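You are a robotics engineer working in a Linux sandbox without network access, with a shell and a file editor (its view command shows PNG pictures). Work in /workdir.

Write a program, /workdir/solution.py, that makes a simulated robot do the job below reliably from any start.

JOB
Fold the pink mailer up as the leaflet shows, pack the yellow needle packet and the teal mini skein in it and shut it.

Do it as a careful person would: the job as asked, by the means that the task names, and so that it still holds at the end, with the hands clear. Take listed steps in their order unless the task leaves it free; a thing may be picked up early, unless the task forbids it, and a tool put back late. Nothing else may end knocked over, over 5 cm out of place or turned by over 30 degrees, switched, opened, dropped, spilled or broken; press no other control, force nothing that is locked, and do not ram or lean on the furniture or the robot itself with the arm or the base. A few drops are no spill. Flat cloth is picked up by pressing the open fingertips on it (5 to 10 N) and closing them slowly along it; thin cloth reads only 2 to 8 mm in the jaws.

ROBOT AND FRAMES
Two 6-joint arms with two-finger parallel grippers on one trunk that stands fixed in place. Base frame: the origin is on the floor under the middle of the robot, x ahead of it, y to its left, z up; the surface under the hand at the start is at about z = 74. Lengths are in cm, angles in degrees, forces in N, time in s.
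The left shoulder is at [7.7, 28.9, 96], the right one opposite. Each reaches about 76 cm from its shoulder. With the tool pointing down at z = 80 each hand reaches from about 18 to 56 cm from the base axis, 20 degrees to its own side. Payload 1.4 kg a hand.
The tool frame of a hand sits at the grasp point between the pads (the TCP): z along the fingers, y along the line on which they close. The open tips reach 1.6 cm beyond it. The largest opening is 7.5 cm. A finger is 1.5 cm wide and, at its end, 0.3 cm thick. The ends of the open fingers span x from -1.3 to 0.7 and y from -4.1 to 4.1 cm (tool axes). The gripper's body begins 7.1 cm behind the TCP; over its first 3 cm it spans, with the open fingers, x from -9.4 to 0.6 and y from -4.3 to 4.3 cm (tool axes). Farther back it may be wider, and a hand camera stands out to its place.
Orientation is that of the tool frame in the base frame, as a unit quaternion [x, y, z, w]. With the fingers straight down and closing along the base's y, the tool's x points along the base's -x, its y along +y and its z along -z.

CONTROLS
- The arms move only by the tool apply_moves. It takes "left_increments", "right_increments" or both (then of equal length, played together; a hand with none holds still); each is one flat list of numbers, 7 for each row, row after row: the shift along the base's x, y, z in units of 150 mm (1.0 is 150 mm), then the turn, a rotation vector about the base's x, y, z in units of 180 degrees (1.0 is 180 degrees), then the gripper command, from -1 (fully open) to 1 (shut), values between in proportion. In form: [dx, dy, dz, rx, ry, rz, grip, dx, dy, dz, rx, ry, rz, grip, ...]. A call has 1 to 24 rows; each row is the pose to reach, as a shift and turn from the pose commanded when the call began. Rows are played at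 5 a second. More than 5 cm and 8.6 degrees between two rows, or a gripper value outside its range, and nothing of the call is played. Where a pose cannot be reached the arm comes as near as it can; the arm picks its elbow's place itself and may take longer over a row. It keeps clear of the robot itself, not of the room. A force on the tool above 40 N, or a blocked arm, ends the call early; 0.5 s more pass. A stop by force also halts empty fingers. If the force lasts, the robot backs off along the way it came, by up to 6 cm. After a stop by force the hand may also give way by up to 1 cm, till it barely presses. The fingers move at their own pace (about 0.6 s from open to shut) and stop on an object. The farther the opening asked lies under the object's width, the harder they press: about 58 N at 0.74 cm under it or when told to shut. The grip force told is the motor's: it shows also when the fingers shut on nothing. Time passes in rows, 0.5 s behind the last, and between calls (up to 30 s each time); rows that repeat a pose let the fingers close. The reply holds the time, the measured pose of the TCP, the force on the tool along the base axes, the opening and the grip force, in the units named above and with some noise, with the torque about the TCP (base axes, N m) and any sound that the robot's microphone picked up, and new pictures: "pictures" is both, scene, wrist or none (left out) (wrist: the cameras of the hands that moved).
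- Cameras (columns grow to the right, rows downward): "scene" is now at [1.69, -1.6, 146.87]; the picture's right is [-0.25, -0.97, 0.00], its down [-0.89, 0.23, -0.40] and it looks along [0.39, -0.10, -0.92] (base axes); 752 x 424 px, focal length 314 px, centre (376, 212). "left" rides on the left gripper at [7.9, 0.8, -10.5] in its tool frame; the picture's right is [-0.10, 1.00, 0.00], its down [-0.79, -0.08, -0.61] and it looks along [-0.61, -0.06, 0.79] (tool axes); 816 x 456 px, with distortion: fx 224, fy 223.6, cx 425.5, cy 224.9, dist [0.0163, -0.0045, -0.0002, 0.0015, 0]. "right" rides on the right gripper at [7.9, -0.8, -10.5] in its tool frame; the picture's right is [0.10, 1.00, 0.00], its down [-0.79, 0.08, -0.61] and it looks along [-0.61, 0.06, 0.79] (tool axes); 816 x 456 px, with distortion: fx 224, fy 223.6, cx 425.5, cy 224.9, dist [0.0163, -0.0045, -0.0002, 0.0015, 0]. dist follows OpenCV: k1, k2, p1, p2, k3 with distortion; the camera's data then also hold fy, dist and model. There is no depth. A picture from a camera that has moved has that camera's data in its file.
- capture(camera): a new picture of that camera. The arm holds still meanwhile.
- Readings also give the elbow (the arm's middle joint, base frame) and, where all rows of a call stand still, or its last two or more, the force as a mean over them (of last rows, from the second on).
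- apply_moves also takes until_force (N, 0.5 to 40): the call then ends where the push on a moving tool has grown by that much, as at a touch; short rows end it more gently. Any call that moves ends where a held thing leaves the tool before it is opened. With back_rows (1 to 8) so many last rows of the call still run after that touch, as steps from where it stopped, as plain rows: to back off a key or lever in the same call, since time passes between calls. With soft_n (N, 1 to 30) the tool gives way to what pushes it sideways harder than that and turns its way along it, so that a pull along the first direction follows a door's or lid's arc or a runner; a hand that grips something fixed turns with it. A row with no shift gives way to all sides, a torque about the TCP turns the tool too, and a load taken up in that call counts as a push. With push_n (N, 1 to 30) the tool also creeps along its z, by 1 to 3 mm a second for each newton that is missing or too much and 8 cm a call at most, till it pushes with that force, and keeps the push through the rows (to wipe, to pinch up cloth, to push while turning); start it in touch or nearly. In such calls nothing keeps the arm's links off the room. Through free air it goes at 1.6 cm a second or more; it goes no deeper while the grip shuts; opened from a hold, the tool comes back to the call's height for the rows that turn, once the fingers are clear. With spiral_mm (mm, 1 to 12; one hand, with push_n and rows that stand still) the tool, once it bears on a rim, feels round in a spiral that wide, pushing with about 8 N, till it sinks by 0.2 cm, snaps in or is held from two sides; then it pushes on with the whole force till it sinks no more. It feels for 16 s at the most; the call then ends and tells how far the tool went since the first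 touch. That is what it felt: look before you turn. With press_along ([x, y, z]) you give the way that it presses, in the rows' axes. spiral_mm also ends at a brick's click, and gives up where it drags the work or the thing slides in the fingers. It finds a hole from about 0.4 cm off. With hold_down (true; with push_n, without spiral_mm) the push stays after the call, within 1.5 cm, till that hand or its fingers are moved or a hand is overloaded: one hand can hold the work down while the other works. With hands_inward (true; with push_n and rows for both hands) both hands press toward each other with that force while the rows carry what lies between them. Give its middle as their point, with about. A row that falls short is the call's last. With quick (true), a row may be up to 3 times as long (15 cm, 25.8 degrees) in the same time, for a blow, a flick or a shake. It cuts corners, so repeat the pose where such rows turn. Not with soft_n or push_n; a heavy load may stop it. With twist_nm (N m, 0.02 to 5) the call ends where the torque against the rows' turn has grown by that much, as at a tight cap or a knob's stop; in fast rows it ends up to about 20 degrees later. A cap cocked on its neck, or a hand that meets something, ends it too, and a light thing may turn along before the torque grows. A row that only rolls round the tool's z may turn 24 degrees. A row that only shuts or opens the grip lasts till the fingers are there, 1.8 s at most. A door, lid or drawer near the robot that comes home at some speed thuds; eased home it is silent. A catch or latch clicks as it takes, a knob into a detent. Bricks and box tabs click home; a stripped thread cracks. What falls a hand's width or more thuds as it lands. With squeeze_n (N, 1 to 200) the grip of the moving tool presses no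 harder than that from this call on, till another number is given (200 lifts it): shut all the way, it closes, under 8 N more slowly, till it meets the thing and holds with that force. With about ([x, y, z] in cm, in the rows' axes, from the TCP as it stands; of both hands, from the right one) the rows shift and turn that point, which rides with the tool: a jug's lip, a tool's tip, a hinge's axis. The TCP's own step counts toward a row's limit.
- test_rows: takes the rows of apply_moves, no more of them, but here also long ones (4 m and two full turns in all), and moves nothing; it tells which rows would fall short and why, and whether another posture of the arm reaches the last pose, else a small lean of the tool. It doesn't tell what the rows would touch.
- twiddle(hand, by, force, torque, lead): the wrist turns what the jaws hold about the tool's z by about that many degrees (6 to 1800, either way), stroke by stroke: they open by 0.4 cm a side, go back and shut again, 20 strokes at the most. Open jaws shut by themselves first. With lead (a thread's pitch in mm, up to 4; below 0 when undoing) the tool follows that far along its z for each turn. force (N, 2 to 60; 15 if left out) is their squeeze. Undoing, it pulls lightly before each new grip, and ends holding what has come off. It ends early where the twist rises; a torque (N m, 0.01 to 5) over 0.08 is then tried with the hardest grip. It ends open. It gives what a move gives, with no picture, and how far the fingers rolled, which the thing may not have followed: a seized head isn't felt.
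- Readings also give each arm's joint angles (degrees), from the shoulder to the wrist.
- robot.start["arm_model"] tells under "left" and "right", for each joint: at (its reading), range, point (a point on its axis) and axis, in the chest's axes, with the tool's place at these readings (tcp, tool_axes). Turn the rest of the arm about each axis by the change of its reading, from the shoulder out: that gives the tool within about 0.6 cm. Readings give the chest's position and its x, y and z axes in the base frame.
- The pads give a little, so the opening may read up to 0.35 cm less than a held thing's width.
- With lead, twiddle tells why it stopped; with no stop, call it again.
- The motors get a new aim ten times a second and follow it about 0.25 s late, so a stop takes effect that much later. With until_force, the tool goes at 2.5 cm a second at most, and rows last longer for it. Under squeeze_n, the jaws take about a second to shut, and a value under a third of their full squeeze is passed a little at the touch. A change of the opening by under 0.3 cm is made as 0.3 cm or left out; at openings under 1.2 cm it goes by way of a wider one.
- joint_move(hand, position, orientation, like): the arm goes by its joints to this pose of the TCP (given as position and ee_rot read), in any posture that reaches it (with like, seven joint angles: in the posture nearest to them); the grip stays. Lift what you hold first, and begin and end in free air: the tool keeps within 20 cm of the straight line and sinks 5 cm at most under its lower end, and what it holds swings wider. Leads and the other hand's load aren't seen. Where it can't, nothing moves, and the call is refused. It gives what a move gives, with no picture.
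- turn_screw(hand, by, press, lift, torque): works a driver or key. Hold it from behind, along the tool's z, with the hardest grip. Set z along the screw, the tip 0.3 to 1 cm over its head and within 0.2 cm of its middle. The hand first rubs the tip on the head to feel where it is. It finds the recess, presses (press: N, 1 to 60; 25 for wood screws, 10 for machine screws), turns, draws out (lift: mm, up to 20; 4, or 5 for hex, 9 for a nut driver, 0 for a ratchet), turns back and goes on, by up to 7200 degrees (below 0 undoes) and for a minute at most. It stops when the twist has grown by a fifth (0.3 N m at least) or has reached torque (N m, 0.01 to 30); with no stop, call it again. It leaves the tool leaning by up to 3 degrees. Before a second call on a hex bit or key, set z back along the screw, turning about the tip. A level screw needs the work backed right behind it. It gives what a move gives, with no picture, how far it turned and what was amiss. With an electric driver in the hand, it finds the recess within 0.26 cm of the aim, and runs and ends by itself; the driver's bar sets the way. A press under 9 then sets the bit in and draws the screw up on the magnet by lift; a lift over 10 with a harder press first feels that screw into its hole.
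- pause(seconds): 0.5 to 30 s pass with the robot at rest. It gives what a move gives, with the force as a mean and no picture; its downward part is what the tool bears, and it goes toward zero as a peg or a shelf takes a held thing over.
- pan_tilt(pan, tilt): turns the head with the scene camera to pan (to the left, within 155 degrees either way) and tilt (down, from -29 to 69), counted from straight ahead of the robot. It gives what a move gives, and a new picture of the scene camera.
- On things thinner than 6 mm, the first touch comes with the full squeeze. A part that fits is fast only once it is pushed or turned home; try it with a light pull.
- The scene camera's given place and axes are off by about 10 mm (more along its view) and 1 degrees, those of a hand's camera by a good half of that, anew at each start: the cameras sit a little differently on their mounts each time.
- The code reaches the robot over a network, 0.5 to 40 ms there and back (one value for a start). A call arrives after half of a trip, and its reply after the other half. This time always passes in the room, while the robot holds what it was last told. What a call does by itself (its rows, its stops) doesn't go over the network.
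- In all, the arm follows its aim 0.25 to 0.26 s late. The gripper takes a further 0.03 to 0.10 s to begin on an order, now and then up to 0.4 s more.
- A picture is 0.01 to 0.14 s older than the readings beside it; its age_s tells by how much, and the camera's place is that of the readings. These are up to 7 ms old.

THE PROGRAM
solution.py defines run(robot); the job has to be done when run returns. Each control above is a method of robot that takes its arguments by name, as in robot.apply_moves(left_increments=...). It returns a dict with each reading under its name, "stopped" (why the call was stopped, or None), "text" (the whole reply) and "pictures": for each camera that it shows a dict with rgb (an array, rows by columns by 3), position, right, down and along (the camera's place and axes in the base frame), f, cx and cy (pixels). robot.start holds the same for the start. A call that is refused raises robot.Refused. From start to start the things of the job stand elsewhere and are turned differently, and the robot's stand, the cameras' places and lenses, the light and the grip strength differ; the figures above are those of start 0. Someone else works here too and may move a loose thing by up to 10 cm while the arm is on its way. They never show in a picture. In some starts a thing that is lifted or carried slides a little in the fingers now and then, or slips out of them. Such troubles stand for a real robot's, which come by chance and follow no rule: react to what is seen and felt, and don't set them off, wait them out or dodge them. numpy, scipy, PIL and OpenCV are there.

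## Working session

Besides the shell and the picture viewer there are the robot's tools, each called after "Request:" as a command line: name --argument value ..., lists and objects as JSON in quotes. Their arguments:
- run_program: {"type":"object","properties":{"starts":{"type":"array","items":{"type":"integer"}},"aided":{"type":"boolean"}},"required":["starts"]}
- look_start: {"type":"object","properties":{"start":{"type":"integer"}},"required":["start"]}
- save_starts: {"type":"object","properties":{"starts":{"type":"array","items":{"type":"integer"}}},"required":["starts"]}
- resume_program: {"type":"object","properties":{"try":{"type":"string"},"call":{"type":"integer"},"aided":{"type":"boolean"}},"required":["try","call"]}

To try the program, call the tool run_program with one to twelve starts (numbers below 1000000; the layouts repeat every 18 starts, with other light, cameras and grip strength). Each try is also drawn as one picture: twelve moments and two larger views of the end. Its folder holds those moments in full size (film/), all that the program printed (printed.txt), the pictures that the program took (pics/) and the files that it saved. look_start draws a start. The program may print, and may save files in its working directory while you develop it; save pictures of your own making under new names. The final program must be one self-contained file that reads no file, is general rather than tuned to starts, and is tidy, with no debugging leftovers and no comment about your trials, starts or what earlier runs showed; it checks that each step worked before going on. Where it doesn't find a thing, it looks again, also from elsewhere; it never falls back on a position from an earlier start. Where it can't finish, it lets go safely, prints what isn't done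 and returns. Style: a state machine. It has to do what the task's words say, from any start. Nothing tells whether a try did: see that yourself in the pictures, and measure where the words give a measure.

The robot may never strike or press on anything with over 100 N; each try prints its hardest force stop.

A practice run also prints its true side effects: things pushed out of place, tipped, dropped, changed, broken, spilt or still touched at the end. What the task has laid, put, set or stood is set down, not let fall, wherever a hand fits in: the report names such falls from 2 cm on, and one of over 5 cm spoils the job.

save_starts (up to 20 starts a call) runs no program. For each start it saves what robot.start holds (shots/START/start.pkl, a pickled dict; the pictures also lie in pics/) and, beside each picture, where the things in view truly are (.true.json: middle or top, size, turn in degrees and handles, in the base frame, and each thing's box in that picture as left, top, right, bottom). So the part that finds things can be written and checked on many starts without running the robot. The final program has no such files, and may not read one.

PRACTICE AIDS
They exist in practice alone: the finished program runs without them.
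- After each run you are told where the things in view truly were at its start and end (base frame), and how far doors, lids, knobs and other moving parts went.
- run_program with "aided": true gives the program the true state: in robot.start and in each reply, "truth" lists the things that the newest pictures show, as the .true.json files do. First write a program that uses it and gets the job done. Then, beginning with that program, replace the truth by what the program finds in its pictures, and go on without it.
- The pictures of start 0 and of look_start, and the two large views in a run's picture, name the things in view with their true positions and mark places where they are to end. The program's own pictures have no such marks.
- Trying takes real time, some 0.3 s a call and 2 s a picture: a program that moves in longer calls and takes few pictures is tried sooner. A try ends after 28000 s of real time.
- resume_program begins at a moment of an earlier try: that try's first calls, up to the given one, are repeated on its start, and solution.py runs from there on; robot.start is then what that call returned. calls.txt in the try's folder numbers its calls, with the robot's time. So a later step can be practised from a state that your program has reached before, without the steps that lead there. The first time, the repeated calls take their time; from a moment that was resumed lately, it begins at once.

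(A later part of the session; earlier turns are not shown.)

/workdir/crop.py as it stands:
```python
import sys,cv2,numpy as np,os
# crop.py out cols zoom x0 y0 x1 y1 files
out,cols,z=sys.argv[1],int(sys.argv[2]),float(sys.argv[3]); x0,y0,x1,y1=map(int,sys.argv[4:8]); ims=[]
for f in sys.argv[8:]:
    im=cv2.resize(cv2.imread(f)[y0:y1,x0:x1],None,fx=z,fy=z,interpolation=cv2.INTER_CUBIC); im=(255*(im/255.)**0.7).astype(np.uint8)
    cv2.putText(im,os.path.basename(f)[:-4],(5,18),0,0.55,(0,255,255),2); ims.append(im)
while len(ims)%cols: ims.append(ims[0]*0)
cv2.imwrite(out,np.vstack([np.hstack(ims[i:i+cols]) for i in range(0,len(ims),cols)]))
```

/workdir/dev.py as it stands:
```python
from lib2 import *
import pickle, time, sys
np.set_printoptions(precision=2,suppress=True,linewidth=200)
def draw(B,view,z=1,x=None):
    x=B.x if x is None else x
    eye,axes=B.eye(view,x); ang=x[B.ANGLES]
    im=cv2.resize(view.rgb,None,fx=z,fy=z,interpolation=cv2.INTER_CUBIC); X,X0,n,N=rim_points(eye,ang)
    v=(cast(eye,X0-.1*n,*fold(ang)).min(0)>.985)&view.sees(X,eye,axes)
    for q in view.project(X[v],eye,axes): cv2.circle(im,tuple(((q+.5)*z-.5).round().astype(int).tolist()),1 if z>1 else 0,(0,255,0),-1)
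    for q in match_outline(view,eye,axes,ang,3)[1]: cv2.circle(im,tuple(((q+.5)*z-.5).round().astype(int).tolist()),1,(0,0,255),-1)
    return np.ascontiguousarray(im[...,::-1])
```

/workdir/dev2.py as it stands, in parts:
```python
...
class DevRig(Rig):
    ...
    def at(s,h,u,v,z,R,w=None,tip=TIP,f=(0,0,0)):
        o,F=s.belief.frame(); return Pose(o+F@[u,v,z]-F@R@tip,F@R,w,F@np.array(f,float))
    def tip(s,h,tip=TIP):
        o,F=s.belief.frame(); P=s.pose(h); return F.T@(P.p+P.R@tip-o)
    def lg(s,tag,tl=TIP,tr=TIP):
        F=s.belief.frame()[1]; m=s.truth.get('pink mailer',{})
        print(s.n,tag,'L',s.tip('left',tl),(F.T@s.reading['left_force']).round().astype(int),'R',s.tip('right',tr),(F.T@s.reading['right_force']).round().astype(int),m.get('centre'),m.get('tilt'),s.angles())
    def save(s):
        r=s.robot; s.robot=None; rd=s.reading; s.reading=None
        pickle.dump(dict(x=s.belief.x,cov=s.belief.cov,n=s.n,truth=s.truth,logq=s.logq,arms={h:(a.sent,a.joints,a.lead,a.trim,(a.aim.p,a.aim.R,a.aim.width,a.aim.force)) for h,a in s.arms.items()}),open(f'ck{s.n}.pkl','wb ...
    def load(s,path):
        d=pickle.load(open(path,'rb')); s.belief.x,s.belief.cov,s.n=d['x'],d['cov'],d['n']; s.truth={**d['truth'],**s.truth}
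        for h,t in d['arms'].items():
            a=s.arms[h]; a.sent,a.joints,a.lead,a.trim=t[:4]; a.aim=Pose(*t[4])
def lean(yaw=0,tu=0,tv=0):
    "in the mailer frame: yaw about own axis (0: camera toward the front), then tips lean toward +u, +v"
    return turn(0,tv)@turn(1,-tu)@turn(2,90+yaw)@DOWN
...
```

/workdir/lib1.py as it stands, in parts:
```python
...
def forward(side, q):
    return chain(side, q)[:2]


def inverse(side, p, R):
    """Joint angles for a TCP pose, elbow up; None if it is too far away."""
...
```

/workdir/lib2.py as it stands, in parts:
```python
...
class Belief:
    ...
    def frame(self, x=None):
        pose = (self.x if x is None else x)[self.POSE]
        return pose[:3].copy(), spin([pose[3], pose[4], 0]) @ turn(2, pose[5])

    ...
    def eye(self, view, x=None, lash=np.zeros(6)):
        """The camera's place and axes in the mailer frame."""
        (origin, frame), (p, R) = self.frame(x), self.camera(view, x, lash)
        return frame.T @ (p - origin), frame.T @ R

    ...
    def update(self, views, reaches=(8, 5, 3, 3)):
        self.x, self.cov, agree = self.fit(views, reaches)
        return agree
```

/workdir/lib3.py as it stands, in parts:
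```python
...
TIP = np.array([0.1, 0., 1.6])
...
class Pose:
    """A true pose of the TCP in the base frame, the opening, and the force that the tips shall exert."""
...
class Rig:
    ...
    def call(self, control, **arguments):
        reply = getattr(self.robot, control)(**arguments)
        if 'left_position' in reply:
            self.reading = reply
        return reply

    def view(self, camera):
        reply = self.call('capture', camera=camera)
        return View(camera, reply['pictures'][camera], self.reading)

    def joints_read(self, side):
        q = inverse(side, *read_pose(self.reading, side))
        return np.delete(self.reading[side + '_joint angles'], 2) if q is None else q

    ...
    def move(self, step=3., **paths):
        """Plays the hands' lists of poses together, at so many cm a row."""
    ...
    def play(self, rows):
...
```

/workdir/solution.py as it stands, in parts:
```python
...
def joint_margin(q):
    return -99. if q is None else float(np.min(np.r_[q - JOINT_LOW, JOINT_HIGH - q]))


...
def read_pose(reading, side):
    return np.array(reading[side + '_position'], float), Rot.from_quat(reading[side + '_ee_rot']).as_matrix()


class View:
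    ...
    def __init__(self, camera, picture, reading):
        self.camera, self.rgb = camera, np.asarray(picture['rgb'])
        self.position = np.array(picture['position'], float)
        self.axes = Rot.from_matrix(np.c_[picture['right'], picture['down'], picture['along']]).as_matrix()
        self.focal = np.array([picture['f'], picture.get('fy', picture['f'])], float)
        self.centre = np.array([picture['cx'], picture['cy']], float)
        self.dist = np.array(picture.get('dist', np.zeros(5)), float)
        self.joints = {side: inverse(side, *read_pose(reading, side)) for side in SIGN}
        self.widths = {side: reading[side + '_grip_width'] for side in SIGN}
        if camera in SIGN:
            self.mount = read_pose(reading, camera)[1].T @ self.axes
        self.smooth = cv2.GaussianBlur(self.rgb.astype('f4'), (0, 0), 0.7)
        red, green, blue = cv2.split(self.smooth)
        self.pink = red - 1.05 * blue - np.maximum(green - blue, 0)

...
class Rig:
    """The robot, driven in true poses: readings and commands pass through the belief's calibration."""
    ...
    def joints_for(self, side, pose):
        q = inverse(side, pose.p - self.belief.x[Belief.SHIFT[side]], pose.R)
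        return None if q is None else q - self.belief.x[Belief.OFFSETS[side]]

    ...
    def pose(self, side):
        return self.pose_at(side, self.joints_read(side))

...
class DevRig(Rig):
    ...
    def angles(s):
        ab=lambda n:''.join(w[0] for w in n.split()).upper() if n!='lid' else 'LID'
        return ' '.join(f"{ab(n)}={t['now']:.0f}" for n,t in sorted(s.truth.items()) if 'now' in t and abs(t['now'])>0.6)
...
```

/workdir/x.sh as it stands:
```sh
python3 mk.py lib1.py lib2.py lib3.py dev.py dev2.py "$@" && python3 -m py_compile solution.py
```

View /workdir/runs/009_start6/pics/045_right.png

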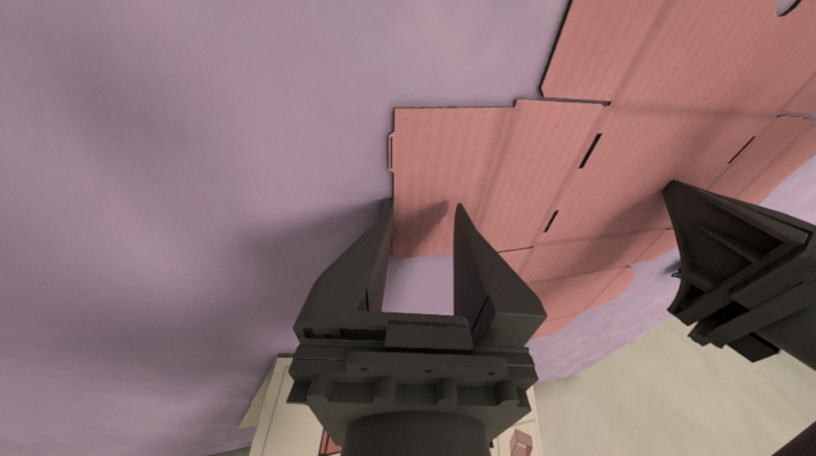

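```bash
cd /workdir && sed -i 's/^FRICTION = .*/FRICTION = np.array([.06, .3, .3, .65, .55, .8])/; s/^STIFFNESS = .*/STIFFNESS = np.array([240., 380., 380., 15., 15., 13.])/' lib3.py && cat > e6.py <<'E'
def run(robot):
    g=DevRig(robot); g.load('/workdir/runs/009_start6/ck25.pkl')
    RL=lean(0,20); W=3; T=np.array([0.1,W/2,1.6]); lg=lambda t:g.lg(t,TIP,T)
    RR=lambda ph:lean(90,0,ph)
    U=5
    g.move(left=g.at('left',-5,0,4,RL,0),right=g.at('right',U,-13.2,4,RR(12),W,T)); lg('over')
    g.move(step=.7,left=g.at('left',-5,0,.5,RL,0),right=g.at('right',U,-13.2,.5,RR(12),W,T)); lg('near')
    g.move(step=.3,left=g.at('left',-5,0,.25,RL,0,f=(0,0,-8)),right=g.at('right',U,-13.2,.05,RR(12),W,T)); lg('down')
    g.move(step=.3,right=g.at('right',U,-12.16,.05,RR(12),W,T)); lg('edge')
    def arc(a,f,r=6.26,ph=12,step=.4):
        c,s=np.cos(np.radians(a)),np.sin(np.radians(a))
        g.move(step=step,right=g.at('right',U,-5.9-r*c,.05+r*s,RR(ph),W,T,f=(0,f*c,-f*s))); lg(f'a{a}')
    arc(0,4); g.view('scene')
    for a in (5,10,20,30,40,50,60): arc(a,4,ph=12-a/5)
    g.view('right')
    arc(60,0,7.5,0); g.view('scene'); lg('rel')
    g.call('pause',seconds=5); lg('5s')
    g.save()
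E
sh x.sh e6.py
```

```text
(no output)
```

Request:
resume_program --try "009_start6" --call 25 --aided true

```text
start 6: the program ran to its end; ended at 53 s after 17 calls; force stops 0; side effects: kit box is still touched; picture: runs/010_start6/film.png
truly, at the start (base frame, cm): pink mailer middle [42.3, -0.2, 74.1], turned -72.0 degrees; yellow needle packet middle [32.3, -41.0, 74.8], turned -42.0 degrees; pink mailer inside top [42.7, -0.1, 74.3], turned -72.0 degrees; teal mini skein middle [47.6, 26.1, 75.7], turned -33.0 degrees; pink mailer left front ear middle [30.3, 8.1, 74.1], turned to -0.0 degrees (shut 90.0, open 0.0); pink mailer right front ear middle [37.4, -14.0, 74.1], turned to -0.0 degrees (shut 90.0, open 0.0); pink mailer left outer wall middle [38.5, 11.7, 74.1], turned to -0.0 degrees (shut 90.0, open 0.0); pink mailer left wall top middle [37.4, 15.0, 74.1], turned to 0.0 degrees (shut 90.0, open 0.0); pink mailer left inner wall middle [36.4, 18.3, 74.1], turned to 0.0 degrees (shut 90.0, open 0.0); pink mailer front wall middle [33.8, -3.0, 74.1], turned to 0.0 degrees (shut 90.0, open 0.0); pink mailer right outer wall middle [46.2, -12.1, 74.1], turned to -0.0 degrees (shut 90.0, open 0.0); pink mailer right wall top middle [47.3, -15.4, 74.1], turned to 0.0 degrees (shut 90.0, open 0.0); pink mailer right inner wall middle [48.3, -18.7, 74.1], turned to 0.0 degrees (shut 90.0, open 0.0); pink mailer left back ear middle [47.3, 13.6, 74.1], turned to 0.0 degrees (shut 90.0, open 0.0); pink mailer back wall middle [51.0, 2.6, 74.1], turned to -0.0 degrees (shut 90.0, open 0.0); pink mailer right back ear middle [54.4, -8.5, 74.1], turned to 0.0 degrees (shut 90.0, open 0.0)
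truly, at the end (base frame, cm): pink mailer middle [42.6, -0.2, 74.1], turned -71.0 degrees; yellow needle packet middle [32.3, -41.0, 74.8], turned -42.0 degrees; pink mailer inside top [42.9, -0.1, 74.3], turned -71.0 degrees; teal mini skein middle [47.6, 26.1, 75.7], turned -33.0 degrees; pink mailer left outer wall middle [38.5, 11.6, 74.2], turned to 0.0 degrees (shut 90.0, open 0.0); pink mailer front wall middle [34.0, -3.1, 74.2], turned to 1.2 degrees (shut 90.0, open 0.0); pink mailer right front ear middle [37.9, -14.1, 74.2], turned to -0.0 degrees (shut 90.0, open 0.0); pink mailer left wall top middle [37.4, 14.9, 74.2], turned to -0.0 degrees (shut 90.0, open 0.0); pink mailer left front ear middle [30.4, 7.9, 74.2], turned to 0.0 degrees (shut 90.0, open 0.0); pink mailer left back ear middle [47.2, 13.7, 74.2], turned to 0.0 degrees (shut 90.0, open 0.0); pink mailer back wall middle [51.1, 2.7, 74.1], turned to 0.0 degrees (shut 90.0, open 0.0); pink mailer left inner wall middle [36.3, 18.2, 74.2], turned to -0.0 degrees (shut 90.0, open 0.0); pink mailer right outer wall middle [46.6, -12.0, 74.2], turned to 0.0 degrees (shut 90.0, open 0.0); pink mailer right wall top middle [47.7, -15.3, 74.2], turned to -0.0 degrees (shut 90.0, open 0.0); pink mailer right inner wall middle [48.8, -18.6, 74.2], turned to -0.0 degrees (shut 90.0, open 0.0); pink mailer left lid wing middle [56.2, 15.6, 74.1], turned to 0.0 degrees (shut 90.0, open 0.0)
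truly, parts that move: pink mailer left front ear turns from 90 (shut) to 0 (open) degrees: -0 at the start, -0 to -0 on the way, 0 at the end; pink mailer right front ear turns from 90 (shut) to 0 (open) degrees: -0 at the start, -0 to -0 on the way, -0 at the end; pink mailer left outer wall turns from 90 (shut) to 0 (open) degrees: -0 at the start, -0 to -0 on the way, 0 at the end; pink mailer left wall top turns from 90 (shut) to 0 (open) degrees: 0 at the start, 0 to 0 on the way, -0 at the end; pink mailer left inner wall turns from 90 (shut) to 0 (open) degrees: 0 at the start, 0 to 0 on the way, -0 at the end; pink mailer front wall turns from 90 (shut) to 0 (open) degrees: 0 at the start, 0 to 1.2 on the way, 1.2 at the end; pink mailer right outer wall turns from 90 (shut) to 0 (open) degrees: -0 at the start, -0 to -0 on the way, 0 at the end; pink mailer right wall top turns from 90 (shut) to 0 (open) degrees: 0 at the start, 0 to 0 on the way, -0 at the end
26 over L [-4.79  0.    4.01] [-1 -2  1] R [  5.14 -13.69   3.89] [-1  0  1] [42.3, -0.2, 74.1] 0 
27 near L [-5.1  -0.23  0.43] [-1  1  1] R [  5.13 -13.46   0.44] [0 0 0] [42.3, -0.2, 74.1] 0 
28 down L [-5.18 -0.33  0.1 ] [-2  0  9] R [  5.17 -13.39   0.06] [-1 -1  5] [42.3, -0.2, 74.1] 0 
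29 edge L [-5.18 -0.33  0.09] [-2  0  9] R [  5.2  -13.2    0.01] [ 0 -4  8] [42.3, -0.2, 74.1] 0 
30 a0 L [-5.17 -0.34  0.1 ] [-2  0  9] R [  4.98 -12.12   0.1 ] [ 1 -4  1] [42.4, -0.2, 74.1] 0 
32 a5 L [-5.15 -0.28  0.11] [-2 -1  9] R [  4.52 -10.97   0.89] [-1  1 -1] [42.6, -0.2, 74.1] 0 FW=1
33 a10 L [-5.15 -0.28  0.1 ] [-1  0  9] R [  4.32 -10.35   1.43] [-1  0 -2] [42.6, -0.2, 74.1] 0 FW=1
34 a20 L [-5.15 -0.28  0.1 ] [-2  0  9] R [  4.52 -10.13   2.47] [ 0  0 -1] [42.6, -0.2, 74.1] 0 FW=1
35 a30 L [-5.15 -0.28  0.1 ] [-2  0 10] R [ 4.55 -9.81  3.24] [ 1 -2  0] [42.6, -0.2, 74.1] 0 FW=1
36 a40 L [-5.15 -0.28  0.1 ] [-2 -1 10] R [ 4.58 -9.48  4.01] [ 1 -1  0] [42.6, -0.2, 74.1] 0 FW=1
37 a50 L [-5.15 -0.28  0.1 ] [-2  1 10] R [ 4.58 -8.83  4.68] [ 1 -2  0] [42.6, -0.2, 74.1] 0 FW=1
38 a60 L [-5.14 -0.28  0.1 ] [-1  0  9] R [ 4.61 -8.14  5.18] [ 0 -1 -1] [42.6, -0.2, 74.1] 0 FW=1
40 a60 L [-5.14 -0.28  0.1 ] [-2  0  9] R [  5.04 -10.01   6.41] [1 1 0] [42.6, -0.2, 74.1] 0 FW=1
41 rel L [-5.14 -0.28  0.1 ] [-2  0  9] R [  5.04 -10.01   6.41] [1 1 0] [42.6, -0.2, 74.1] 0 FW=1
42 5s L [-5.14 -0.28  0.1 ] [-2  0 10] R [  5.07 -10.11   6.46] [ 1  1 -1] [42.6, -0.2, 74.1] 0 FW=1
saved 42
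```

```bash
cd /workdir && cat > e7.py <<'E'
def run(robot):
    g=DevRig(robot); g.load('/workdir/runs/009_start6/ck25.pkl')
    R=lean(0,0,0); h='right'
    g.move(right=g.at(h,14,-16,4,R,0)); g.move(step=.5,right=g.at(h,14,-16,1,R,0))
    p0,R0=g.arms[h].sent; o,F=g.belief.frame(); out=[]
    def raw(d,tag='',pic=False):
        g.play([{h:Pose(p0+F@d,R0,0)}]); r=g.reading; q=g.joints_read(h); qs=inverse(h,*g.arms[h].sent)
        s=f"{np.array(d)} tip {g.tip(h)} F {(F.T@r[h+'_force']).round(1)} T {np.array(r[h+'_wrist_torque'])} e {qs-q}"
        out.append((d,q,qs,r[h+'_force'],r[h+'_wrist_torque']))
        if pic:
            v=g.view(h); import copy; B=copy.deepcopy(g.belief); B.BACKLASH=np.ones(6)*1e-3
            B.cov[:]=np.eye(len(B.x))*1e-8; k=np.r_[B.OFFSETS[h]]; B.cov[k,k]=4; n=B.update([v])
            p,Rr=forward(h,q+B.x[B.OFFSETS[h]]); s+=f" seen {F.T@(p+B.x[B.SHIFT[h]]+Rr@TIP-o)} d {B.x[k]-g.belief.x[k]}"
        print(s)
    for z in (-.4,-.6,-.8,-1,-1.2,-1.4,-1.6,-1.8,-2.2,-2.2,-1.8,-1.4,-1.2,-1,-.8,-.6,-.4,-.2,0): raw([0,0,z],pic=z in(-.4,-1.4,-2.2))
    for z in (-1,-1.7): raw([0,0,z])
    for x in (.5,1,2,3,0,-1,-2,-3,0): raw([x,0,-1.7],pic=abs(x)==2)
    for x in (1,2,3,0,-1,-2,-3): raw([0,x,-1.7],pic=abs(x)==2)
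    pickle.dump(out,open('out.pkl','wb'))
E
sh x.sh e7.py
```

```text
(no output)
```

Request:
resume_program --try "009_start6" --call 25 --aided true

```text
start 6: the program ran to its end; ended at 61 s after 49 calls; force stops 0; side effects: none; picture: runs/011_start6/film.png
truly, at the start (base frame, cm): pink mailer middle [42.3, -0.2, 74.1], turned -72.0 degrees; yellow needle packet middle [32.3, -41.0, 74.8], turned -42.0 degrees; pink mailer inside top [42.7, -0.1, 74.3], turned -72.0 degrees; teal mini skein middle [47.6, 26.1, 75.7], turned -33.0 degrees; pink mailer left front ear middle [30.3, 8.1, 74.1], turned to -0.0 degrees (shut 90.0, open 0.0); pink mailer right front ear middle [37.4, -14.0, 74.1], turned to -0.0 degrees (shut 90.0, open 0.0); pink mailer left outer wall middle [38.5, 11.7, 74.1], turned to -0.0 degrees (shut 90.0, open 0.0); pink mailer left wall top middle [37.4, 15.0, 74.1], turned to 0.0 degrees (shut 90.0, open 0.0); pink mailer left inner wall middle [36.4, 18.3, 74.1], turned to 0.0 degrees (shut 90.0, open 0.0); pink mailer front wall middle [33.8, -3.0, 74.1], turned to 0.0 degrees (shut 90.0, open 0.0); pink mailer right outer wall middle [46.2, -12.1, 74.1], turned to -0.0 degrees (shut 90.0, open 0.0); pink mailer right wall top middle [47.3, -15.4, 74.1], turned to 0.0 degrees (shut 90.0, open 0.0); pink mailer right inner wall middle [48.3, -18.7, 74.1], turned to 0.0 degrees (shut 90.0, open 0.0); pink mailer left back ear middle [47.3, 13.6, 74.1], turned to 0.0 degrees (shut 90.0, open 0.0); pink mailer back wall middle [51.0, 2.6, 74.1], turned to -0.0 degrees (shut 90.0, open 0.0); pink mailer right back ear middle [54.4, -8.5, 74.1], turned to 0.0 degrees (shut 90.0, open 0.0)
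truly, at the end (base frame, cm): pink mailer middle [42.3, -0.2, 74.1], turned -72.0 degrees; yellow needle packet middle [32.3, -41.0, 74.8], turned -42.0 degrees; pink mailer inside top [42.7, -0.1, 74.3], turned -72.0 degrees; teal mini skein middle [47.6, 26.1, 75.7], turned -33.0 degrees; pink mailer right front ear middle [37.4, -14.0, 74.1], turned to -0.0 degrees (shut 90.0, open 0.0); pink mailer front wall middle [33.8, -3.0, 74.1], turned to 0.0 degrees (shut 90.0, open 0.0); pink mailer right outer wall middle [46.2, -12.1, 74.1], turned to -0.0 degrees (shut 90.0, open 0.0); pink mailer right wall top middle [47.3, -15.4, 74.1], turned to 0.0 degrees (shut 90.0, open 0.0); pink mailer right inner wall middle [48.3, -18.7, 74.1], turned to 0.0 degrees (shut 90.0, open 0.0); pink mailer left inner wall middle [36.4, 18.3, 74.1], turned to 0.0 degrees (shut 90.0, open 0.0); pink mailer left wall top middle [37.4, 15.0, 74.1], turned to 0.0 degrees (shut 90.0, open 0.0); pink mailer left front ear middle [30.3, 8.1, 74.1], turned to -0.0 degrees (shut 90.0, open 0.0); pink mailer left outer wall middle [38.5, 11.7, 74.1], turned to -0.0 degrees (shut 90.0, open 0.0); pink mailer left back ear middle [47.3, 13.6, 74.1], turned to 0.0 degrees (shut 90.0, open 0.0); pink mailer right back ear middle [54.4, -8.5, 74.1], turned to 0.0 degrees (shut 90.0, open 0.0); pink mailer back wall middle [51.0, 2.6, 74.1], turned to -0.0 degrees (shut 90.0, open 0.0)
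truly, parts that move: pink mailer left front ear turns from 90 (shut) to 0 (open) degrees: -0 at the start, -0 to -0 on the way, -0 at the end; pink mailer right front ear turns from 90 (shut) to 0 (open) degrees: -0 at the start, -0 to -0 on the way, -0 at the end; pink mailer left outer wall turns from 90 (shut) to 0 (open) degrees: -0 at the start, -0 to -0 on the way, -0 at the end; pink mailer left wall top turns from 90 (shut) to 0 (open) degrees: 0 at the start, 0 to 0 on the way, 0 at the end; pink mailer left inner wall turns from 90 (shut) to 0 (open) degrees: 0 at the start, 0 to 0 on the way, 0 at the end; pink mailer front wall turns from 90 (shut) to 0 (open) degrees: 0 at the start, 0 to 0 on the way, 0 at the end; pink mailer right outer wall turns from 90 (shut) to 0 (open) degrees: -0 at the start, -0 to -0 on the way, -0 at the end; pink mailer right wall top turns from 90 (shut) to 0 (open) degrees: 0 at the start, 0 to 0 on the way, 0 at the end
 0 -1] tip [ 14.09 -16.2   -0.01] F [-0.5 -0.5  0.1] T [0.01 0.03 0.02] e [ 0.12  0.34  0.12 -0.84  0.34  0.4 ]
[ 0.   0.  -1.7] tip [ 14.07 -16.19  -0.21] F [ 0.3  1.  23.1] T [ 0.09 -0.16  0.02] e [ 0.09  1.01  0.55 -2.16  0.4   0.6 ]
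[ 0.5  0.  -1.7] tip [ 14.23 -16.21  -0.22] F [-0.7  0.8 22.4] T [ 0.06 -0.2   0.08] e [-0.22  0.94  0.64 -2.23  0.74 -0.28]
[ 1.   0.  -1.7] tip [ 14.26 -16.22  -0.22] F [-4.2  1.2 20.3] T [ 0.08 -0.09  0.06] e [-0.28  0.84  0.76 -2.32  1.92 -0.93]
[ 2.   0.  -1.7] tip [ 14.3  -16.21  -0.19] F [-4.7  0.8 17.1] T [ 0.08 -0.06  0.01] e [-0.45  0.77  0.81 -2.26  4.34 -2.04] seen [ 13.93 -15.86   0.  ] d [ 0.52 -0.07 -0.63  0.29 -0.19  0.38]
[ 3.   0.  -1.7] tip [ 14.38 -16.21  -0.16] F [-8.4  1.3 15.3] T [ 0.13 -0.04  0.02] e [-0.5   0.86  0.48 -1.85  6.94 -2.69]
[ 0.   0.  -1.7] tip [ 14.05 -16.21  -0.21] F [ 1.1  0.9 22.8] T [ 0.07 -0.14  0.03] e [ 0.33  1.06  0.46 -2.08  0.99  1.19]
[-1.   0.  -1.7] tip [ 13.89 -16.22  -0.21] F [ 3.6  0.3 23.3] T [ 0.08 -0.15  0.  ] e [ 0.2   1.11  0.35 -2.18 -1.69  1.33]
[-2.   0.  -1.7] tip [ 13.83 -16.21  -0.21] F [ 4.9  1.2 24.3] T [ 0.01 -0.15 -0.04] e [ 0.31  1.02  0.32 -2.42 -4.2   1.9 ] seen [ 13.94 -15.84  -0.  ] d [-0.04  0.02 -0.8   0.6   0.51  0.04]
[-3.   0.  -1.7] tip [ 13.76 -16.2   -0.23] F [ 8.3  1.3 23.1] T [-0.04 -0.16 -0.09] e [ 0.5   0.89  0.22 -2.56 -6.5   2.7 ]
[ 0.   0.  -1.7] tip [ 14.17 -16.46  -0.3 ] F [-0.7  1.8 24.8] T [ 0.08 -0.11 -0.03] e [-0.23  0.38  1.1  -3.22 -0.61 -0.77]
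[ 0.   1.  -1.7] tip [ 14.14 -16.16  -0.22] F [ 0.7 -0.7 22.2] T [ 0.08 -0.17 -0.06] e [-0.14  0.68  0.44 -3.9  -0.09 -0.58]
[ 0.   2.  -1.7] tip [ 14.19 -16.08  -0.14] F [-0.3 -2.4 18. ] T [ 0.02 -0.09 -0.03] e [-0.15  0.61  0.14 -5.39  0.04 -0.6 ] seen [ 13.92 -15.85   0.05] d [ 0.47  0.02 -0.7   0.61  0.04  0.36]
[ 0.   3.  -1.7] tip [ 14.21 -15.99  -0.13] F [-1.3 -4.5 12.6] T [ 0.01  0.02 -0.03] e [-0.21  0.4  -0.17 -6.72  0.17 -0.57]
[ 0.   0.  -1.7] tip [ 14.03 -16.25  -0.21] F [-0.4  3.1 23.1] T [ 0.1  -0.17  0.05] e [ 0.02  0.7   1.   -2.81  0.29 -0.04]
[ 0.  -1.  -1.7] tip [ 14.02 -16.55  -0.31] F [ 0.5  4.2 25. ] T [0.   0.11 0.02] e [ 0.16  0.84  0.89 -1.17  0.31  0.12]
[ 0.  -2.  -1.7] tip [ 13.99 -16.71  -0.31] F [ 0.8  5.  28.2] T [ 0.02  0.14 -0.03] e [0.25 0.92 1.19 0.09 0.22 0.34] seen [ 13.75 -15.84  -0.03] d [ 0.36 -0.04 -1.16  0.12  0.31  0.6 ]
[ 0.  -3.  -1.7] tip [ 13.98 -16.95  -0.38] F [ 1.7  4.6 26.9] T [-0.02  0.07 -0.05] e [ 0.14  1.16  0.92  2.03 -0.2   0.52]
```

```bash
cd /workdir && head -22 runs/011_start6/printed.txt
```

```text
[ 0.   0.  -0.4] tip [ 14.07 -16.27   0.43] F [ 0.5 -1.4  1.1] T [0.02 0.06 0.03] e [ 0.1   0.1  -0.01 -0.55  0.48  0.63] seen [ 13.97 -16.     0.52] d [ 0.12  0.22 -0.71  0.43  0.    0.12]
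[ 0.   0.  -0.6] tip [ 14.06 -16.2    0.24] F [ 0.3 -0.7 -0.3] T [ 0.01  0.04 -0.02] e [ 0.09  0.1   0.05 -0.5   0.45  0.62]
[ 0.   0.  -0.8] tip [ 14.03 -16.17   0.06] F [0.7 0.4 0.6] T [0.01 0.04 0.01] e [ 0.02  0.16  0.03 -0.43  0.42  0.55]
[ 0  0 -1] tip [ 14.03 -16.17  -0.09] F [-0.4 -1.8  2.5] T [0.02 0.   0.  ] e [ 0.02  0.25  0.04 -0.53  0.42  0.55]
[ 0.   0.  -1.2] tip [ 14.01 -16.2   -0.13] F [ 0.6 -0.8 10.8] T [ 0.04 -0.06  0.  ] e [-0.02  0.46  0.15 -0.96  0.45  0.63]
[ 0.   0.  -1.4] tip [ 14.04 -16.2   -0.18] F [ 0.6  0.2 14.4] T [ 0.08 -0.07  0.03] e [ 0.03  0.54  0.46 -1.61  0.4   0.56] seen [ 13.95 -15.9   -0.01] d [ 0.12 -0.03 -0.63  0.42  0.06  0.21]
[ 0.   0.  -1.6] tip [ 14.03 -16.24  -0.22] F [ 0.4  1.7 20.7] T [ 0.07 -0.12  0.  ] e [-0.    0.88  0.41 -1.89  0.39  0.53]
[ 0.   0.  -1.8] tip [ 14.06 -16.28  -0.23] F [-0.2  1.9 25.7] T [ 0.08 -0.2  -0.02] e [ 0.06  1.18  0.48 -2.38  0.43  0.59]
[ 0.   0.  -2.2] tip [ 14.07 -16.61  -0.41] F [ 1.9  0.9 29.9] T [ 0.1  -0.23  0.  ] e [-0.    1.39  0.62 -3.57  0.41  0.52] seen [ 13.91 -15.86  -0.01] d [ 0.14 -0.28 -1.13  0.53  0.06  0.24]
[ 0.   0.  -2.2] tip [ 14.11 -16.65  -0.46] F [ 0.   2.4 30.8] T [ 0.1  -0.22  0.  ] e [ 0.08  1.28  0.63 -3.57  0.44  0.6 ] seen [ 13.92 -15.9    0.02] d [ 0.27 -0.54 -1.    0.52  0.18  0.27]
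[ 0.   0.  -1.8] tip [ 14.06 -16.49  -0.29] F [-0.5  2.3 24.3] T [ 0.05 -0.18  0.03] e [ 0.    1.1   0.33 -2.51  0.4   0.53]
[ 0.   0.  -1.4] tip [ 14.04 -16.23  -0.15] F [-0.9  1.5 15. ] T [ 0.04 -0.09  0.  ] e [ 0.03  0.63  0.41 -1.64  0.4   0.56] seen [ 13.94 -15.91  -0.  ] d [ 0.14  0.06 -0.69  0.42  0.08  0.23]
[ 0.   0.  -1.2] tip [ 14.06 -16.2   -0.13] F [-0.2  0.5 11.2] T [ 0.02 -0.08  0.02] e [ 0.07  0.36  0.3  -1.15  0.37  0.47]
[ 0  0 -1] tip [ 14.08 -16.2   -0.08] F [-1.2  1.   6. ] T [-0.01 -0.02  0.  ] e [ 0.13  0.32 -0.05 -0.51  0.42  0.53]
[ 0.   0.  -0.8] tip [ 14.03 -16.18  -0.03] F [-1.1  1.   0.8] T [0.04 0.   0.05] e [ 0.05  0.03 -0.04 -0.23  0.42  0.45]
[ 0.   0.  -0.6] tip [ 14.07 -16.12   0.06] F [ 0.4  1.9 -0.9] T [ 0.02 -0.01  0.  ] e [ 0.11 -0.15 -0.08  0.09  0.39  0.51]
[ 0.   0.  -0.4] tip [ 14.03 -16.06   0.24] F [-0.   0.5 -1.4] T [0.03 0.01 0.02] e [ 0.03 -0.1  -0.18  0.37  0.33  0.43] seen [ 13.97 -15.76   0.24] d [ 0.07  0.34 -0.68  0.19  0.04  0.11]
[ 0.   0.  -0.2] tip [ 14.04 -16.09   0.4 ] F [ 0.7  0.8 -2.5] T [0.03 0.03 0.02] e [ 0.   -0.12 -0.28  0.49  0.33  0.54]
[0 0 0] tip [ 14.08 -16.09   0.5 ] F [-0.4  0.  -1.2] T [ 0.01 -0.01  0.  ] e [ 0.12 -0.37 -0.2   0.54  0.36  0.52]
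[ 0  0 -1] tip [ 14.09 -16.2   -0.01] F [-0.5 -0.5  0.1] T [0.01 0.03 0.02] e [ 0.12  0.34  0.12 -0.84  0.34  0.4 ]
[ 0.   0.  -1.7] tip [ 14.07 -16.19  -0.21] F [ 0.3  1.  23.1] T [ 0.09 -0.16  0.02] e [ 0.09  1.01  0.55 -2.16  0.4   0.6 ]
[ 0.5  0.  -1.7] tip [ 14.23 -16.21  -0.22] F [-0.7  0.8 22.4] T [ 0.06 -0.2   0.08] e [-0.22  0.94  0.64 -2.23  0.74 -0.28]
```

```bash
cd /workdir && cat > dry.py <<'E'
# dry.py : runs solution.py against ideal kinematics, prints worst joint margins per call
import sys,pickle,numpy as np
import solution as S
from scipy.spatial.transform import Rotation as Rot
class Fake:
    class Refused(Exception): pass
    def __init__(s):
        s.start=pickle.load(open('shots/6/start.pkl','rb')); s.r=dict(s.start); s.r['stopped']=None; s.r['text']=''; s.r['truth']=[]; s.rig=None
    def reply(s):
        r=dict(s.r)
        for h,a in s.rig.arms.items():
            r[h+'_position'],r[h+'_ee_rot']=a.sent[0],Rot.from_matrix(a.sent[1]).as_quat(); r[h+'_force']=[0,0,0]; r[h+'_grip_width']=a.aim.width
        return r
    def __getattr__(s,name): return lambda **k: s.reply()
f=Fake(); init=S.DevRig.__init__
def ini(s,robot): init(s,robot); f.rig=s
S.DevRig.__init__=ini; S.DevRig.save=lambda s:None
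cmd=S.Rig.command; worst={}
def command(s,side,pose):
    q=s.joints_for(side,pose); m=S.joint_margin(q)
    if q is None or m<8 or q[2]<35: worst[side]=(pose.p,q)
    if q is None: print('UNREACHABLE',side,pose.p); return s.arms[side].sent
    return cmd(s,side,pose)
S.Rig.command=command
def lg(s,tag,*a,**k):
    if worst: print(tag,worst); worst.clear()
S.DevRig.lg=lg
S.run(f); print('dry done',worst)
E
cat > e8.py <<'E'
def run(robot):
    g=DevRig(robot); g.load('/workdir/runs/009_start6/ck25.pkl'); h='right'
    U=5; GA=30; W=7.5
    A=lambda w:np.array([0.6,-w/2-.15,1.6]); Bt=lambda w:np.array([0.6,w/2+.15,1.6])
    def lg(t):
        w=g.reading['right_grip_width']; F=g.belief.frame()[1]
        print(g.n,t,'A',g.tip(h,A(w)),'B',g.tip(h,Bt(w)),w,(F.T@g.reading['right_force']).round(),F.T@g.reading['right_wrist_torque'],g.reading['right_gripper_force'],g.truth['pink mailer']['centre'],g.angles()); g.lg0(t)
    g.lg0=(lambda t:g.lg(t)) if type(robot).__name__=='Fake' else (lambda t:0)
    R=lambda psi:lean(90,-GA,-psi)
    vA=-5.0
    g.move(right=g.at(h,U,vA,4,R(-2.5),W,A(W))); lg('over')
    g.move(step=.7,right=g.at(h,U,vA,.7,R(-2.5),W,A(W))); lg('near'); g.view(h)
    g.move(step=.3,right=g.at(h,U,vA,.29,R(-2.5),W,A(W),f=(0,0,-6))); lg('down')
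    g.call('apply_moves',right_increments=[0,0,0,0,0,0,-1],squeeze_n=8)
    def go(th,f=10,step=.3):
        c,s=np.cos(np.radians(th)),np.sin(np.radians(th)); d=np.array([-5.9-6.26*c-vA,6.26*s-.29]); w=np.linalg.norm(d)-.15
        g.move(step=step,right=g.at(h,U,vA,.29,R(np.degrees(np.arctan2(d[1],-d[0]))),3,A(w),f=(0,0,-f))); lg(f'th{th}')
    go(0,6,3); g.view(h); lg('shut')
    for th in (0,3,6,12,20,30,40,50): go(th)
    g.view(h); g.view('scene'); lg('top')
    P=g.arms[h].aim; g.move(right=Pose(P.p,P.R,7.5,P.force)); lg('open'); g.call('pause',seconds=3); lg('3s')
    g.save()
E
sh x.sh e8.py; python3 dry.py | grep -v ' A \['
```

```text
th40 {'right': (array([37.34, -7.45, 77.61]), array([ 28.04,  65.28,  58.58,  82.31,  55.92, -82.1 ]))}
th50 {'right': (array([37.91, -7.26, 77.84]), array([ 27.47,  84.44,  24.44, 107.32,  54.88, -83.75]))}
open {'right': (array([37.91, -7.26, 77.84]), array([ 27.47,  84.44,  24.44, 107.32,  54.88, -83.75]))}
dry done {}
```

```bash
cd /workdir && sed -i 's/(0,3,6,12,20,30,40,50)/(0,3,6,12,20,30,40)/' e8.py && sh x.sh e8.py
```

```text
(no output)
```

Request:
resume_program --try "009_start6" --call 25 --aided true

```text
start 6: the program ran to its end; ended at 52 s after 18 calls; force stops 0; side effects: kit box is still touched; picture: runs/012_start6/film.png
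truly, at the start (base frame, cm): pink mailer middle [42.3, -0.2, 74.1], turned -72.0 degrees; yellow needle packet middle [32.3, -41.0, 74.8], turned -42.0 degrees; pink mailer inside top [42.7, -0.1, 74.3], turned -72.0 degrees; teal mini skein middle [47.6, 26.1, 75.7], turned -33.0 degrees; pink mailer left front ear middle [30.3, 8.1, 74.1], turned to -0.0 degrees (shut 90.0, open 0.0); pink mailer right front ear middle [37.4, -14.0, 74.1], turned to -0.0 degrees (shut 90.0, open 0.0); pink mailer left outer wall middle [38.5, 11.7, 74.1], turned to -0.0 degrees (shut 90.0, open 0.0); pink mailer left wall top middle [37.4, 15.0, 74.1], turned to 0.0 degrees (shut 90.0, open 0.0); pink mailer left inner wall middle [36.4, 18.3, 74.1], turned to 0.0 degrees (shut 90.0, open 0.0); pink mailer front wall middle [33.8, -3.0, 74.1], turned to 0.0 degrees (shut 90.0, open 0.0); pink mailer right outer wall middle [46.2, -12.1, 74.1], turned to -0.0 degrees (shut 90.0, open 0.0); pink mailer right wall top middle [47.3, -15.4, 74.1], turned to 0.0 degrees (shut 90.0, open 0.0); pink mailer right inner wall middle [48.3, -18.7, 74.1], turned to 0.0 degrees (shut 90.0, open 0.0); pink mailer left back ear middle [47.3, 13.6, 74.1], turned to 0.0 degrees (shut 90.0, open 0.0); pink mailer back wall middle [51.0, 2.6, 74.1], turned to -0.0 degrees (shut 90.0, open 0.0); pink mailer right back ear middle [54.4, -8.5, 74.1], turned to 0.0 degrees (shut 90.0, open 0.0)
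truly, at the end (base frame, cm): pink mailer middle [42.5, -0.2, 74.1], turned -72.0 degrees; yellow needle packet middle [32.3, -41.0, 74.8], turned -42.0 degrees; pink mailer inside top [42.9, 0.0, 74.3], turned -72.0 degrees; teal mini skein middle [47.6, 26.1, 75.7], turned -33.0 degrees; pink mailer front wall middle [33.9, -3.0, 74.2], turned to 0.1 degrees (shut 90.0, open 0.0); pink mailer right front ear middle [37.6, -14.0, 74.2], turned to 0.0 degrees (shut 90.0, open 0.0); pink mailer right outer wall middle [46.3, -12.1, 74.2], turned to 0.1 degrees (shut 90.0, open 0.0); pink mailer right wall top middle [47.4, -15.4, 74.2], turned to -0.0 degrees (shut 90.0, open 0.0); pink mailer right inner wall middle [48.5, -18.6, 74.2], turned to -0.0 degrees (shut 90.0, open 0.0); pink mailer left front ear middle [30.4, 8.1, 74.2], turned to 0.0 degrees (shut 90.0, open 0.0); pink mailer back wall middle [51.1, 2.6, 74.2], turned to -0.0 degrees (shut 90.0, open 0.0); pink mailer right back ear middle [54.5, -8.5, 74.2], turned to 0.0 degrees (shut 90.0, open 0.0); pink mailer left inner wall middle [36.5, 18.3, 74.2], turned to -0.0 degrees (shut 90.0, open 0.0); pink mailer left wall top middle [37.5, 15.0, 74.2], turned to -0.0 degrees (shut 90.0, open 0.0); pink mailer left outer wall middle [38.6, 11.7, 74.2], turned to 0.0 degrees (shut 90.0, open 0.0); pink mailer left back ear middle [47.4, 13.6, 74.2], turned to 0.0 degrees (shut 90.0, open 0.0)
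truly, parts that move: pink mailer left front ear turns from 90 (shut) to 0 (open) degrees: -0 at the start, -0 to -0 on the way, 0 at the end; pink mailer right front ear turns from 90 (shut) to 0 (open) degrees: -0 at the start, -0 to -0 on the way, 0 at the end; pink mailer left outer wall turns from 90 (shut) to 0 (open) degrees: -0 at the start, -0 to -0 on the way, 0 at the end; pink mailer left wall top turns from 90 (shut) to 0 (open) degrees: 0 at the start, 0 to 0 on the way, -0 at the end; pink mailer left inner wall turns from 90 (shut) to 0 (open) degrees: 0 at the start, 0 to 0 on the way, -0 at the end; pink mailer front wall turns from 90 (shut) to 0 (open) degrees: 0 at the start, 0 to 5.8 on the way, 0.1 at the end; pink mailer right outer wall turns from 90 (shut) to 0 (open) degrees: -0 at the start, -0 to 0.1 on the way, 0.1 at the end; pink mailer right wall top turns from 90 (shut) to 0 (open) degrees: 0 at the start, 0 to 0 on the way, -0 at the end
26 over A [ 5.27 -5.29  3.86] B [  5.19 -13.09   3.63] 7.5 [ 1. -0.  1.] [-0.05 -0.02 -0.03] 0.1 [42.3, -0.2, 74.1] 
27 near A [ 5.07 -5.29  0.53] B [  5.11 -13.08   0.22] 7.5 [ 0. -1.  1.] [-0.03  0.01  0.01] 0.1 [42.3, -0.2, 74.1] 
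29 down A [ 5.08 -5.48  0.2 ] B [  5.14 -13.28  -0.08] 7.5 [ 2. -2. 14.] [-0.27 -0.01  0.2 ] 0.0 [42.3, -0.2, 74.1] 
31 th0 A [ 5.14 -5.59  0.21] B [  5.18 -12.62   0.02] 6.73 [ 0. -1.  8.] [ 0.21 -0.   -0.01] 4.8 [42.3, -0.2, 74.1] 
32 shut A [ 5.14 -5.59  0.21] B [  5.18 -12.62   0.02] 6.73 [ 0. -1.  8.] [ 0.21 -0.   -0.01] 4.8 [42.3, -0.2, 74.1] 
33 th0 A [ 5.13 -5.92  0.12] B [  5.21 -12.66  -0.01] 6.45 [ 1. -2. 13.] [ 0.29 -0.   -0.04] 7.4 [42.3, -0.2, 74.2] 
34 th3 A [ 5.2  -5.83  0.13] B [  5.26 -12.58   0.29] 6.45 [ 1. -4. 13.] [ 0.45 -0.02 -0.06] 6.8 [42.3, -0.2, 74.1] FW=3
35 th6 A [ 5.23 -5.79  0.16] B [  5.29 -12.52   0.61] 6.45 [ 1. -4. 10.] [ 0.34 -0.01  0.  ] 6.5 [42.3, -0.2, 74.1] FW=6
36 th12 A [ 5.26 -5.83  0.16] B [  5.29 -12.07   1.14] 6.01 [-1. -1.  6.] [0.01 0.02 0.06] 0.1 [42.3, -0.2, 74.1] 
37 th20 A [ 5.24 -6.19  0.24] B [  5.27 -10.2    1.29] 3.84 [-0. -2.  2.] [-0.   -0.04 -0.02] 0.1 [42.1, -0.3, 74.2] 
38 th30 A [ 5.36 -5.8   0.28] B [ 5.4  -8.81  1.48] 2.94 [ 0. -2.  1.] [ 0.03 -0.03  0.03] 0.1 [42.3, -0.3, 74.2] 
39 th40 A [ 5.38 -5.49  0.28] B [ 5.43 -8.29  1.9 ] 2.94 [-0. -4.  1.] [ 0.04 -0.01  0.  ] 0.1 [42.5, -0.2, 74.2] 
41 top A [ 5.38 -5.49  0.28] B [ 5.43 -8.29  1.9 ] 2.94 [-0. -4.  1.] [ 0.04 -0.01  0.  ] 0.1 [42.5, -0.2, 74.2] 
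42 open A [ 5.34 -5.26  0.09] B [  5.37 -11.61   4.46] 7.41 [ 0.  1. 10.] [ 0.18 -0.04 -0.01] 0.0 [42.5, -0.2, 74.2] 
43 3s A [ 5.33 -5.26  0.09] B [  5.36 -11.61   4.46] 7.41 [ 1.  0. 10.] [ 0.18 -0.03  0.02] 0.1 [42.5, -0.2, 74.1] 
saved 43
```

```bash
cd /workdir && ls runs/012_start6/pics | grep png; f=$(ls runs/012_start6/pics/*right.png | tail -3); python3 crop.py v/a.png 1 4 280 150 560 260 $f
```

```text
031_scene.png
034_right.png
039_right.png
049_right.png
050_scene.png
```

View /workdir/v/a.png

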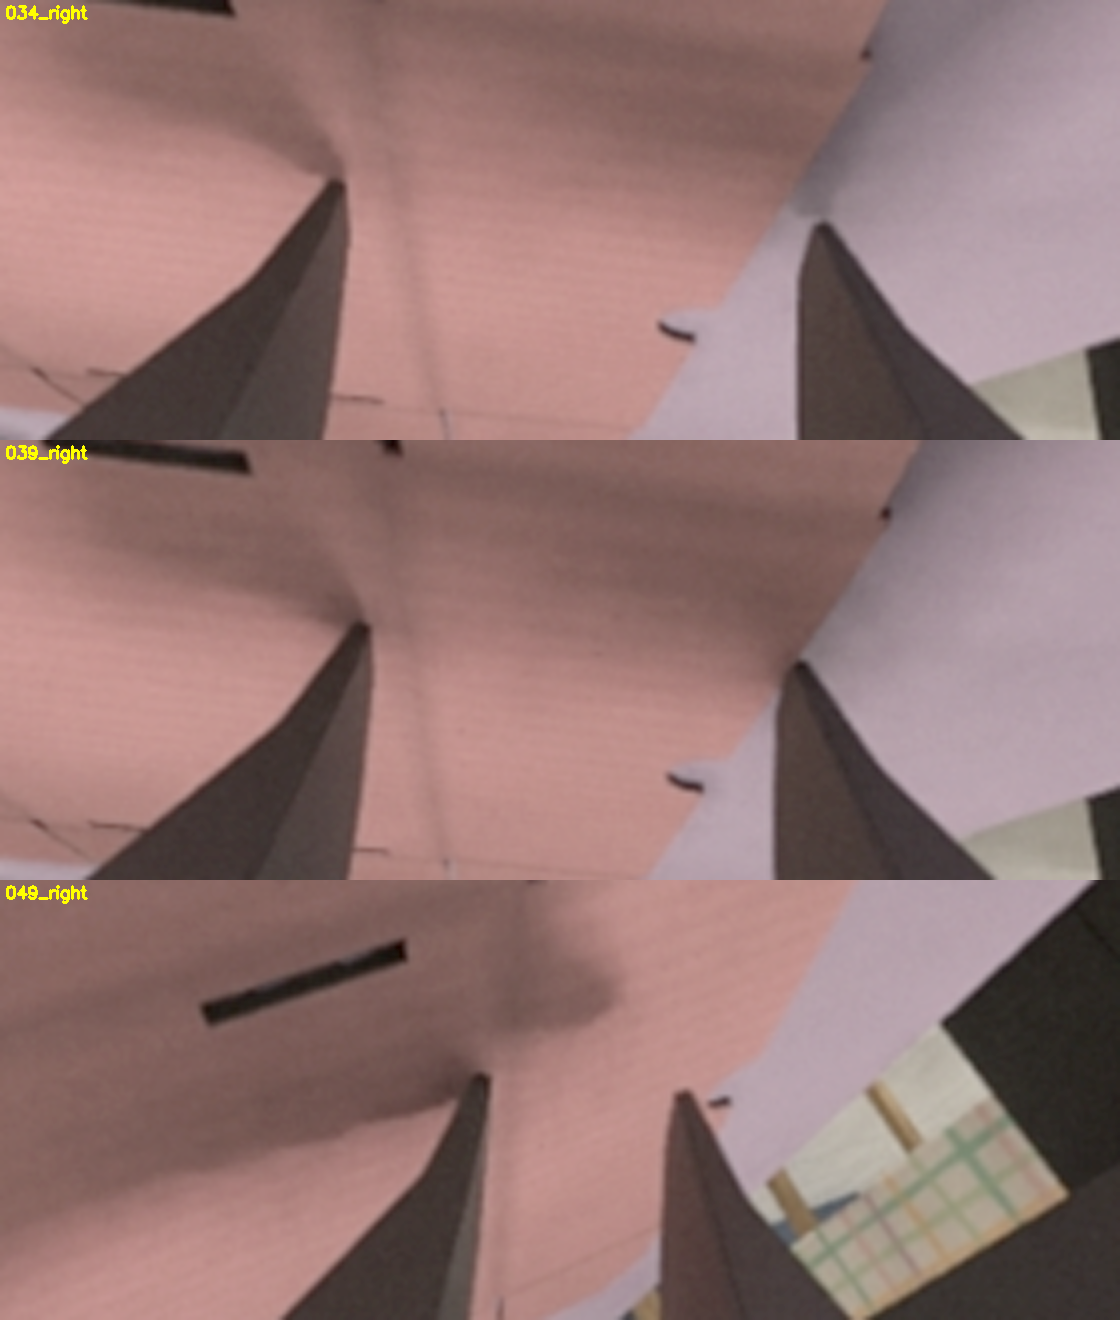

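```bash
cd /workdir && cat > e9.py <<'E'
def run(robot):
    g=DevRig(robot); g.load('/workdir/runs/009_start6/ck25.pkl'); h='right'
    U=5; W=7.5; g.belief.x[g.belief.POSE][:2]-=g.belief.frame()[1][:2,1]*0.3
    for GA,sq,fz in ((0,6,12),(0,15,22),(30,4,10),(30,15,22)):
        x0=0.6 if GA>0 else 0.1
        A=lambda w:np.array([x0,-w/2-.15,1.6]); Bt=lambda w:np.array([x0,w/2+.15,1.6])
        def lg(t):
            w=g.reading['right_grip_width']; F=g.belief.frame()[1]
            print(t,'A',g.tip(h,A(w))[1:],'B',g.tip(h,Bt(w))[1:],w,(F.T@g.reading['right_force']).round()[1:],(F.T@g.reading['right_wrist_torque'])[:1],g.reading['right_gripper_force'],g.truth['front wall']['now'])
        R=lambda psi:lean(90,-GA,-psi)
        vA=-4.85; print('--',GA,sq,fz)
        g.move(right=g.at(h,U,vA,3,R(-2.5),W,A(W))); g.view(h)
        g.move(step=.7,right=g.at(h,U,vA,.7,R(-2.5),W,A(W)))
        g.move(step=.3,right=g.at(h,U,vA,.29,R(-2.5),W,A(W),f=(0,0,-8)))
        g.call('apply_moves',right_increments=[0,0,0,0,0,0,-1],squeeze_n=sq)
        def go(th,f=10,step=.3):
            c,s=np.cos(np.radians(th)),np.sin(np.radians(th)); d=np.array([-5.9-6.26*c-vA,6.26*s-.29]); w=np.linalg.norm(d)-.15
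            g.move(step=step,right=g.at(h,U,vA,.29,R(np.degrees(np.arctan2(d[1],-d[0]))),3,A(w),f=(0,0,-f))); lg(f'th{th}')
        go(0,fz,3)
        for th in (2,4,6,8,10,13,16,20,25,30,35):
            go(th,fz)
            if g.reading['right_grip_width']<5.5: break
        P=g.arms[h].aim; g.move(right=Pose(P.p,P.R,7.5)); g.move(right=Pose(P.p+[0,0,3],P.R,7.5)); lg('open')
        if g.truth['front wall']['now']>3: break
        m=g.truth['pink mailer']; print(m['centre'],m['yaw'])
    g.save()
E
sh x.sh e9.py
```

```text
(no output)
```

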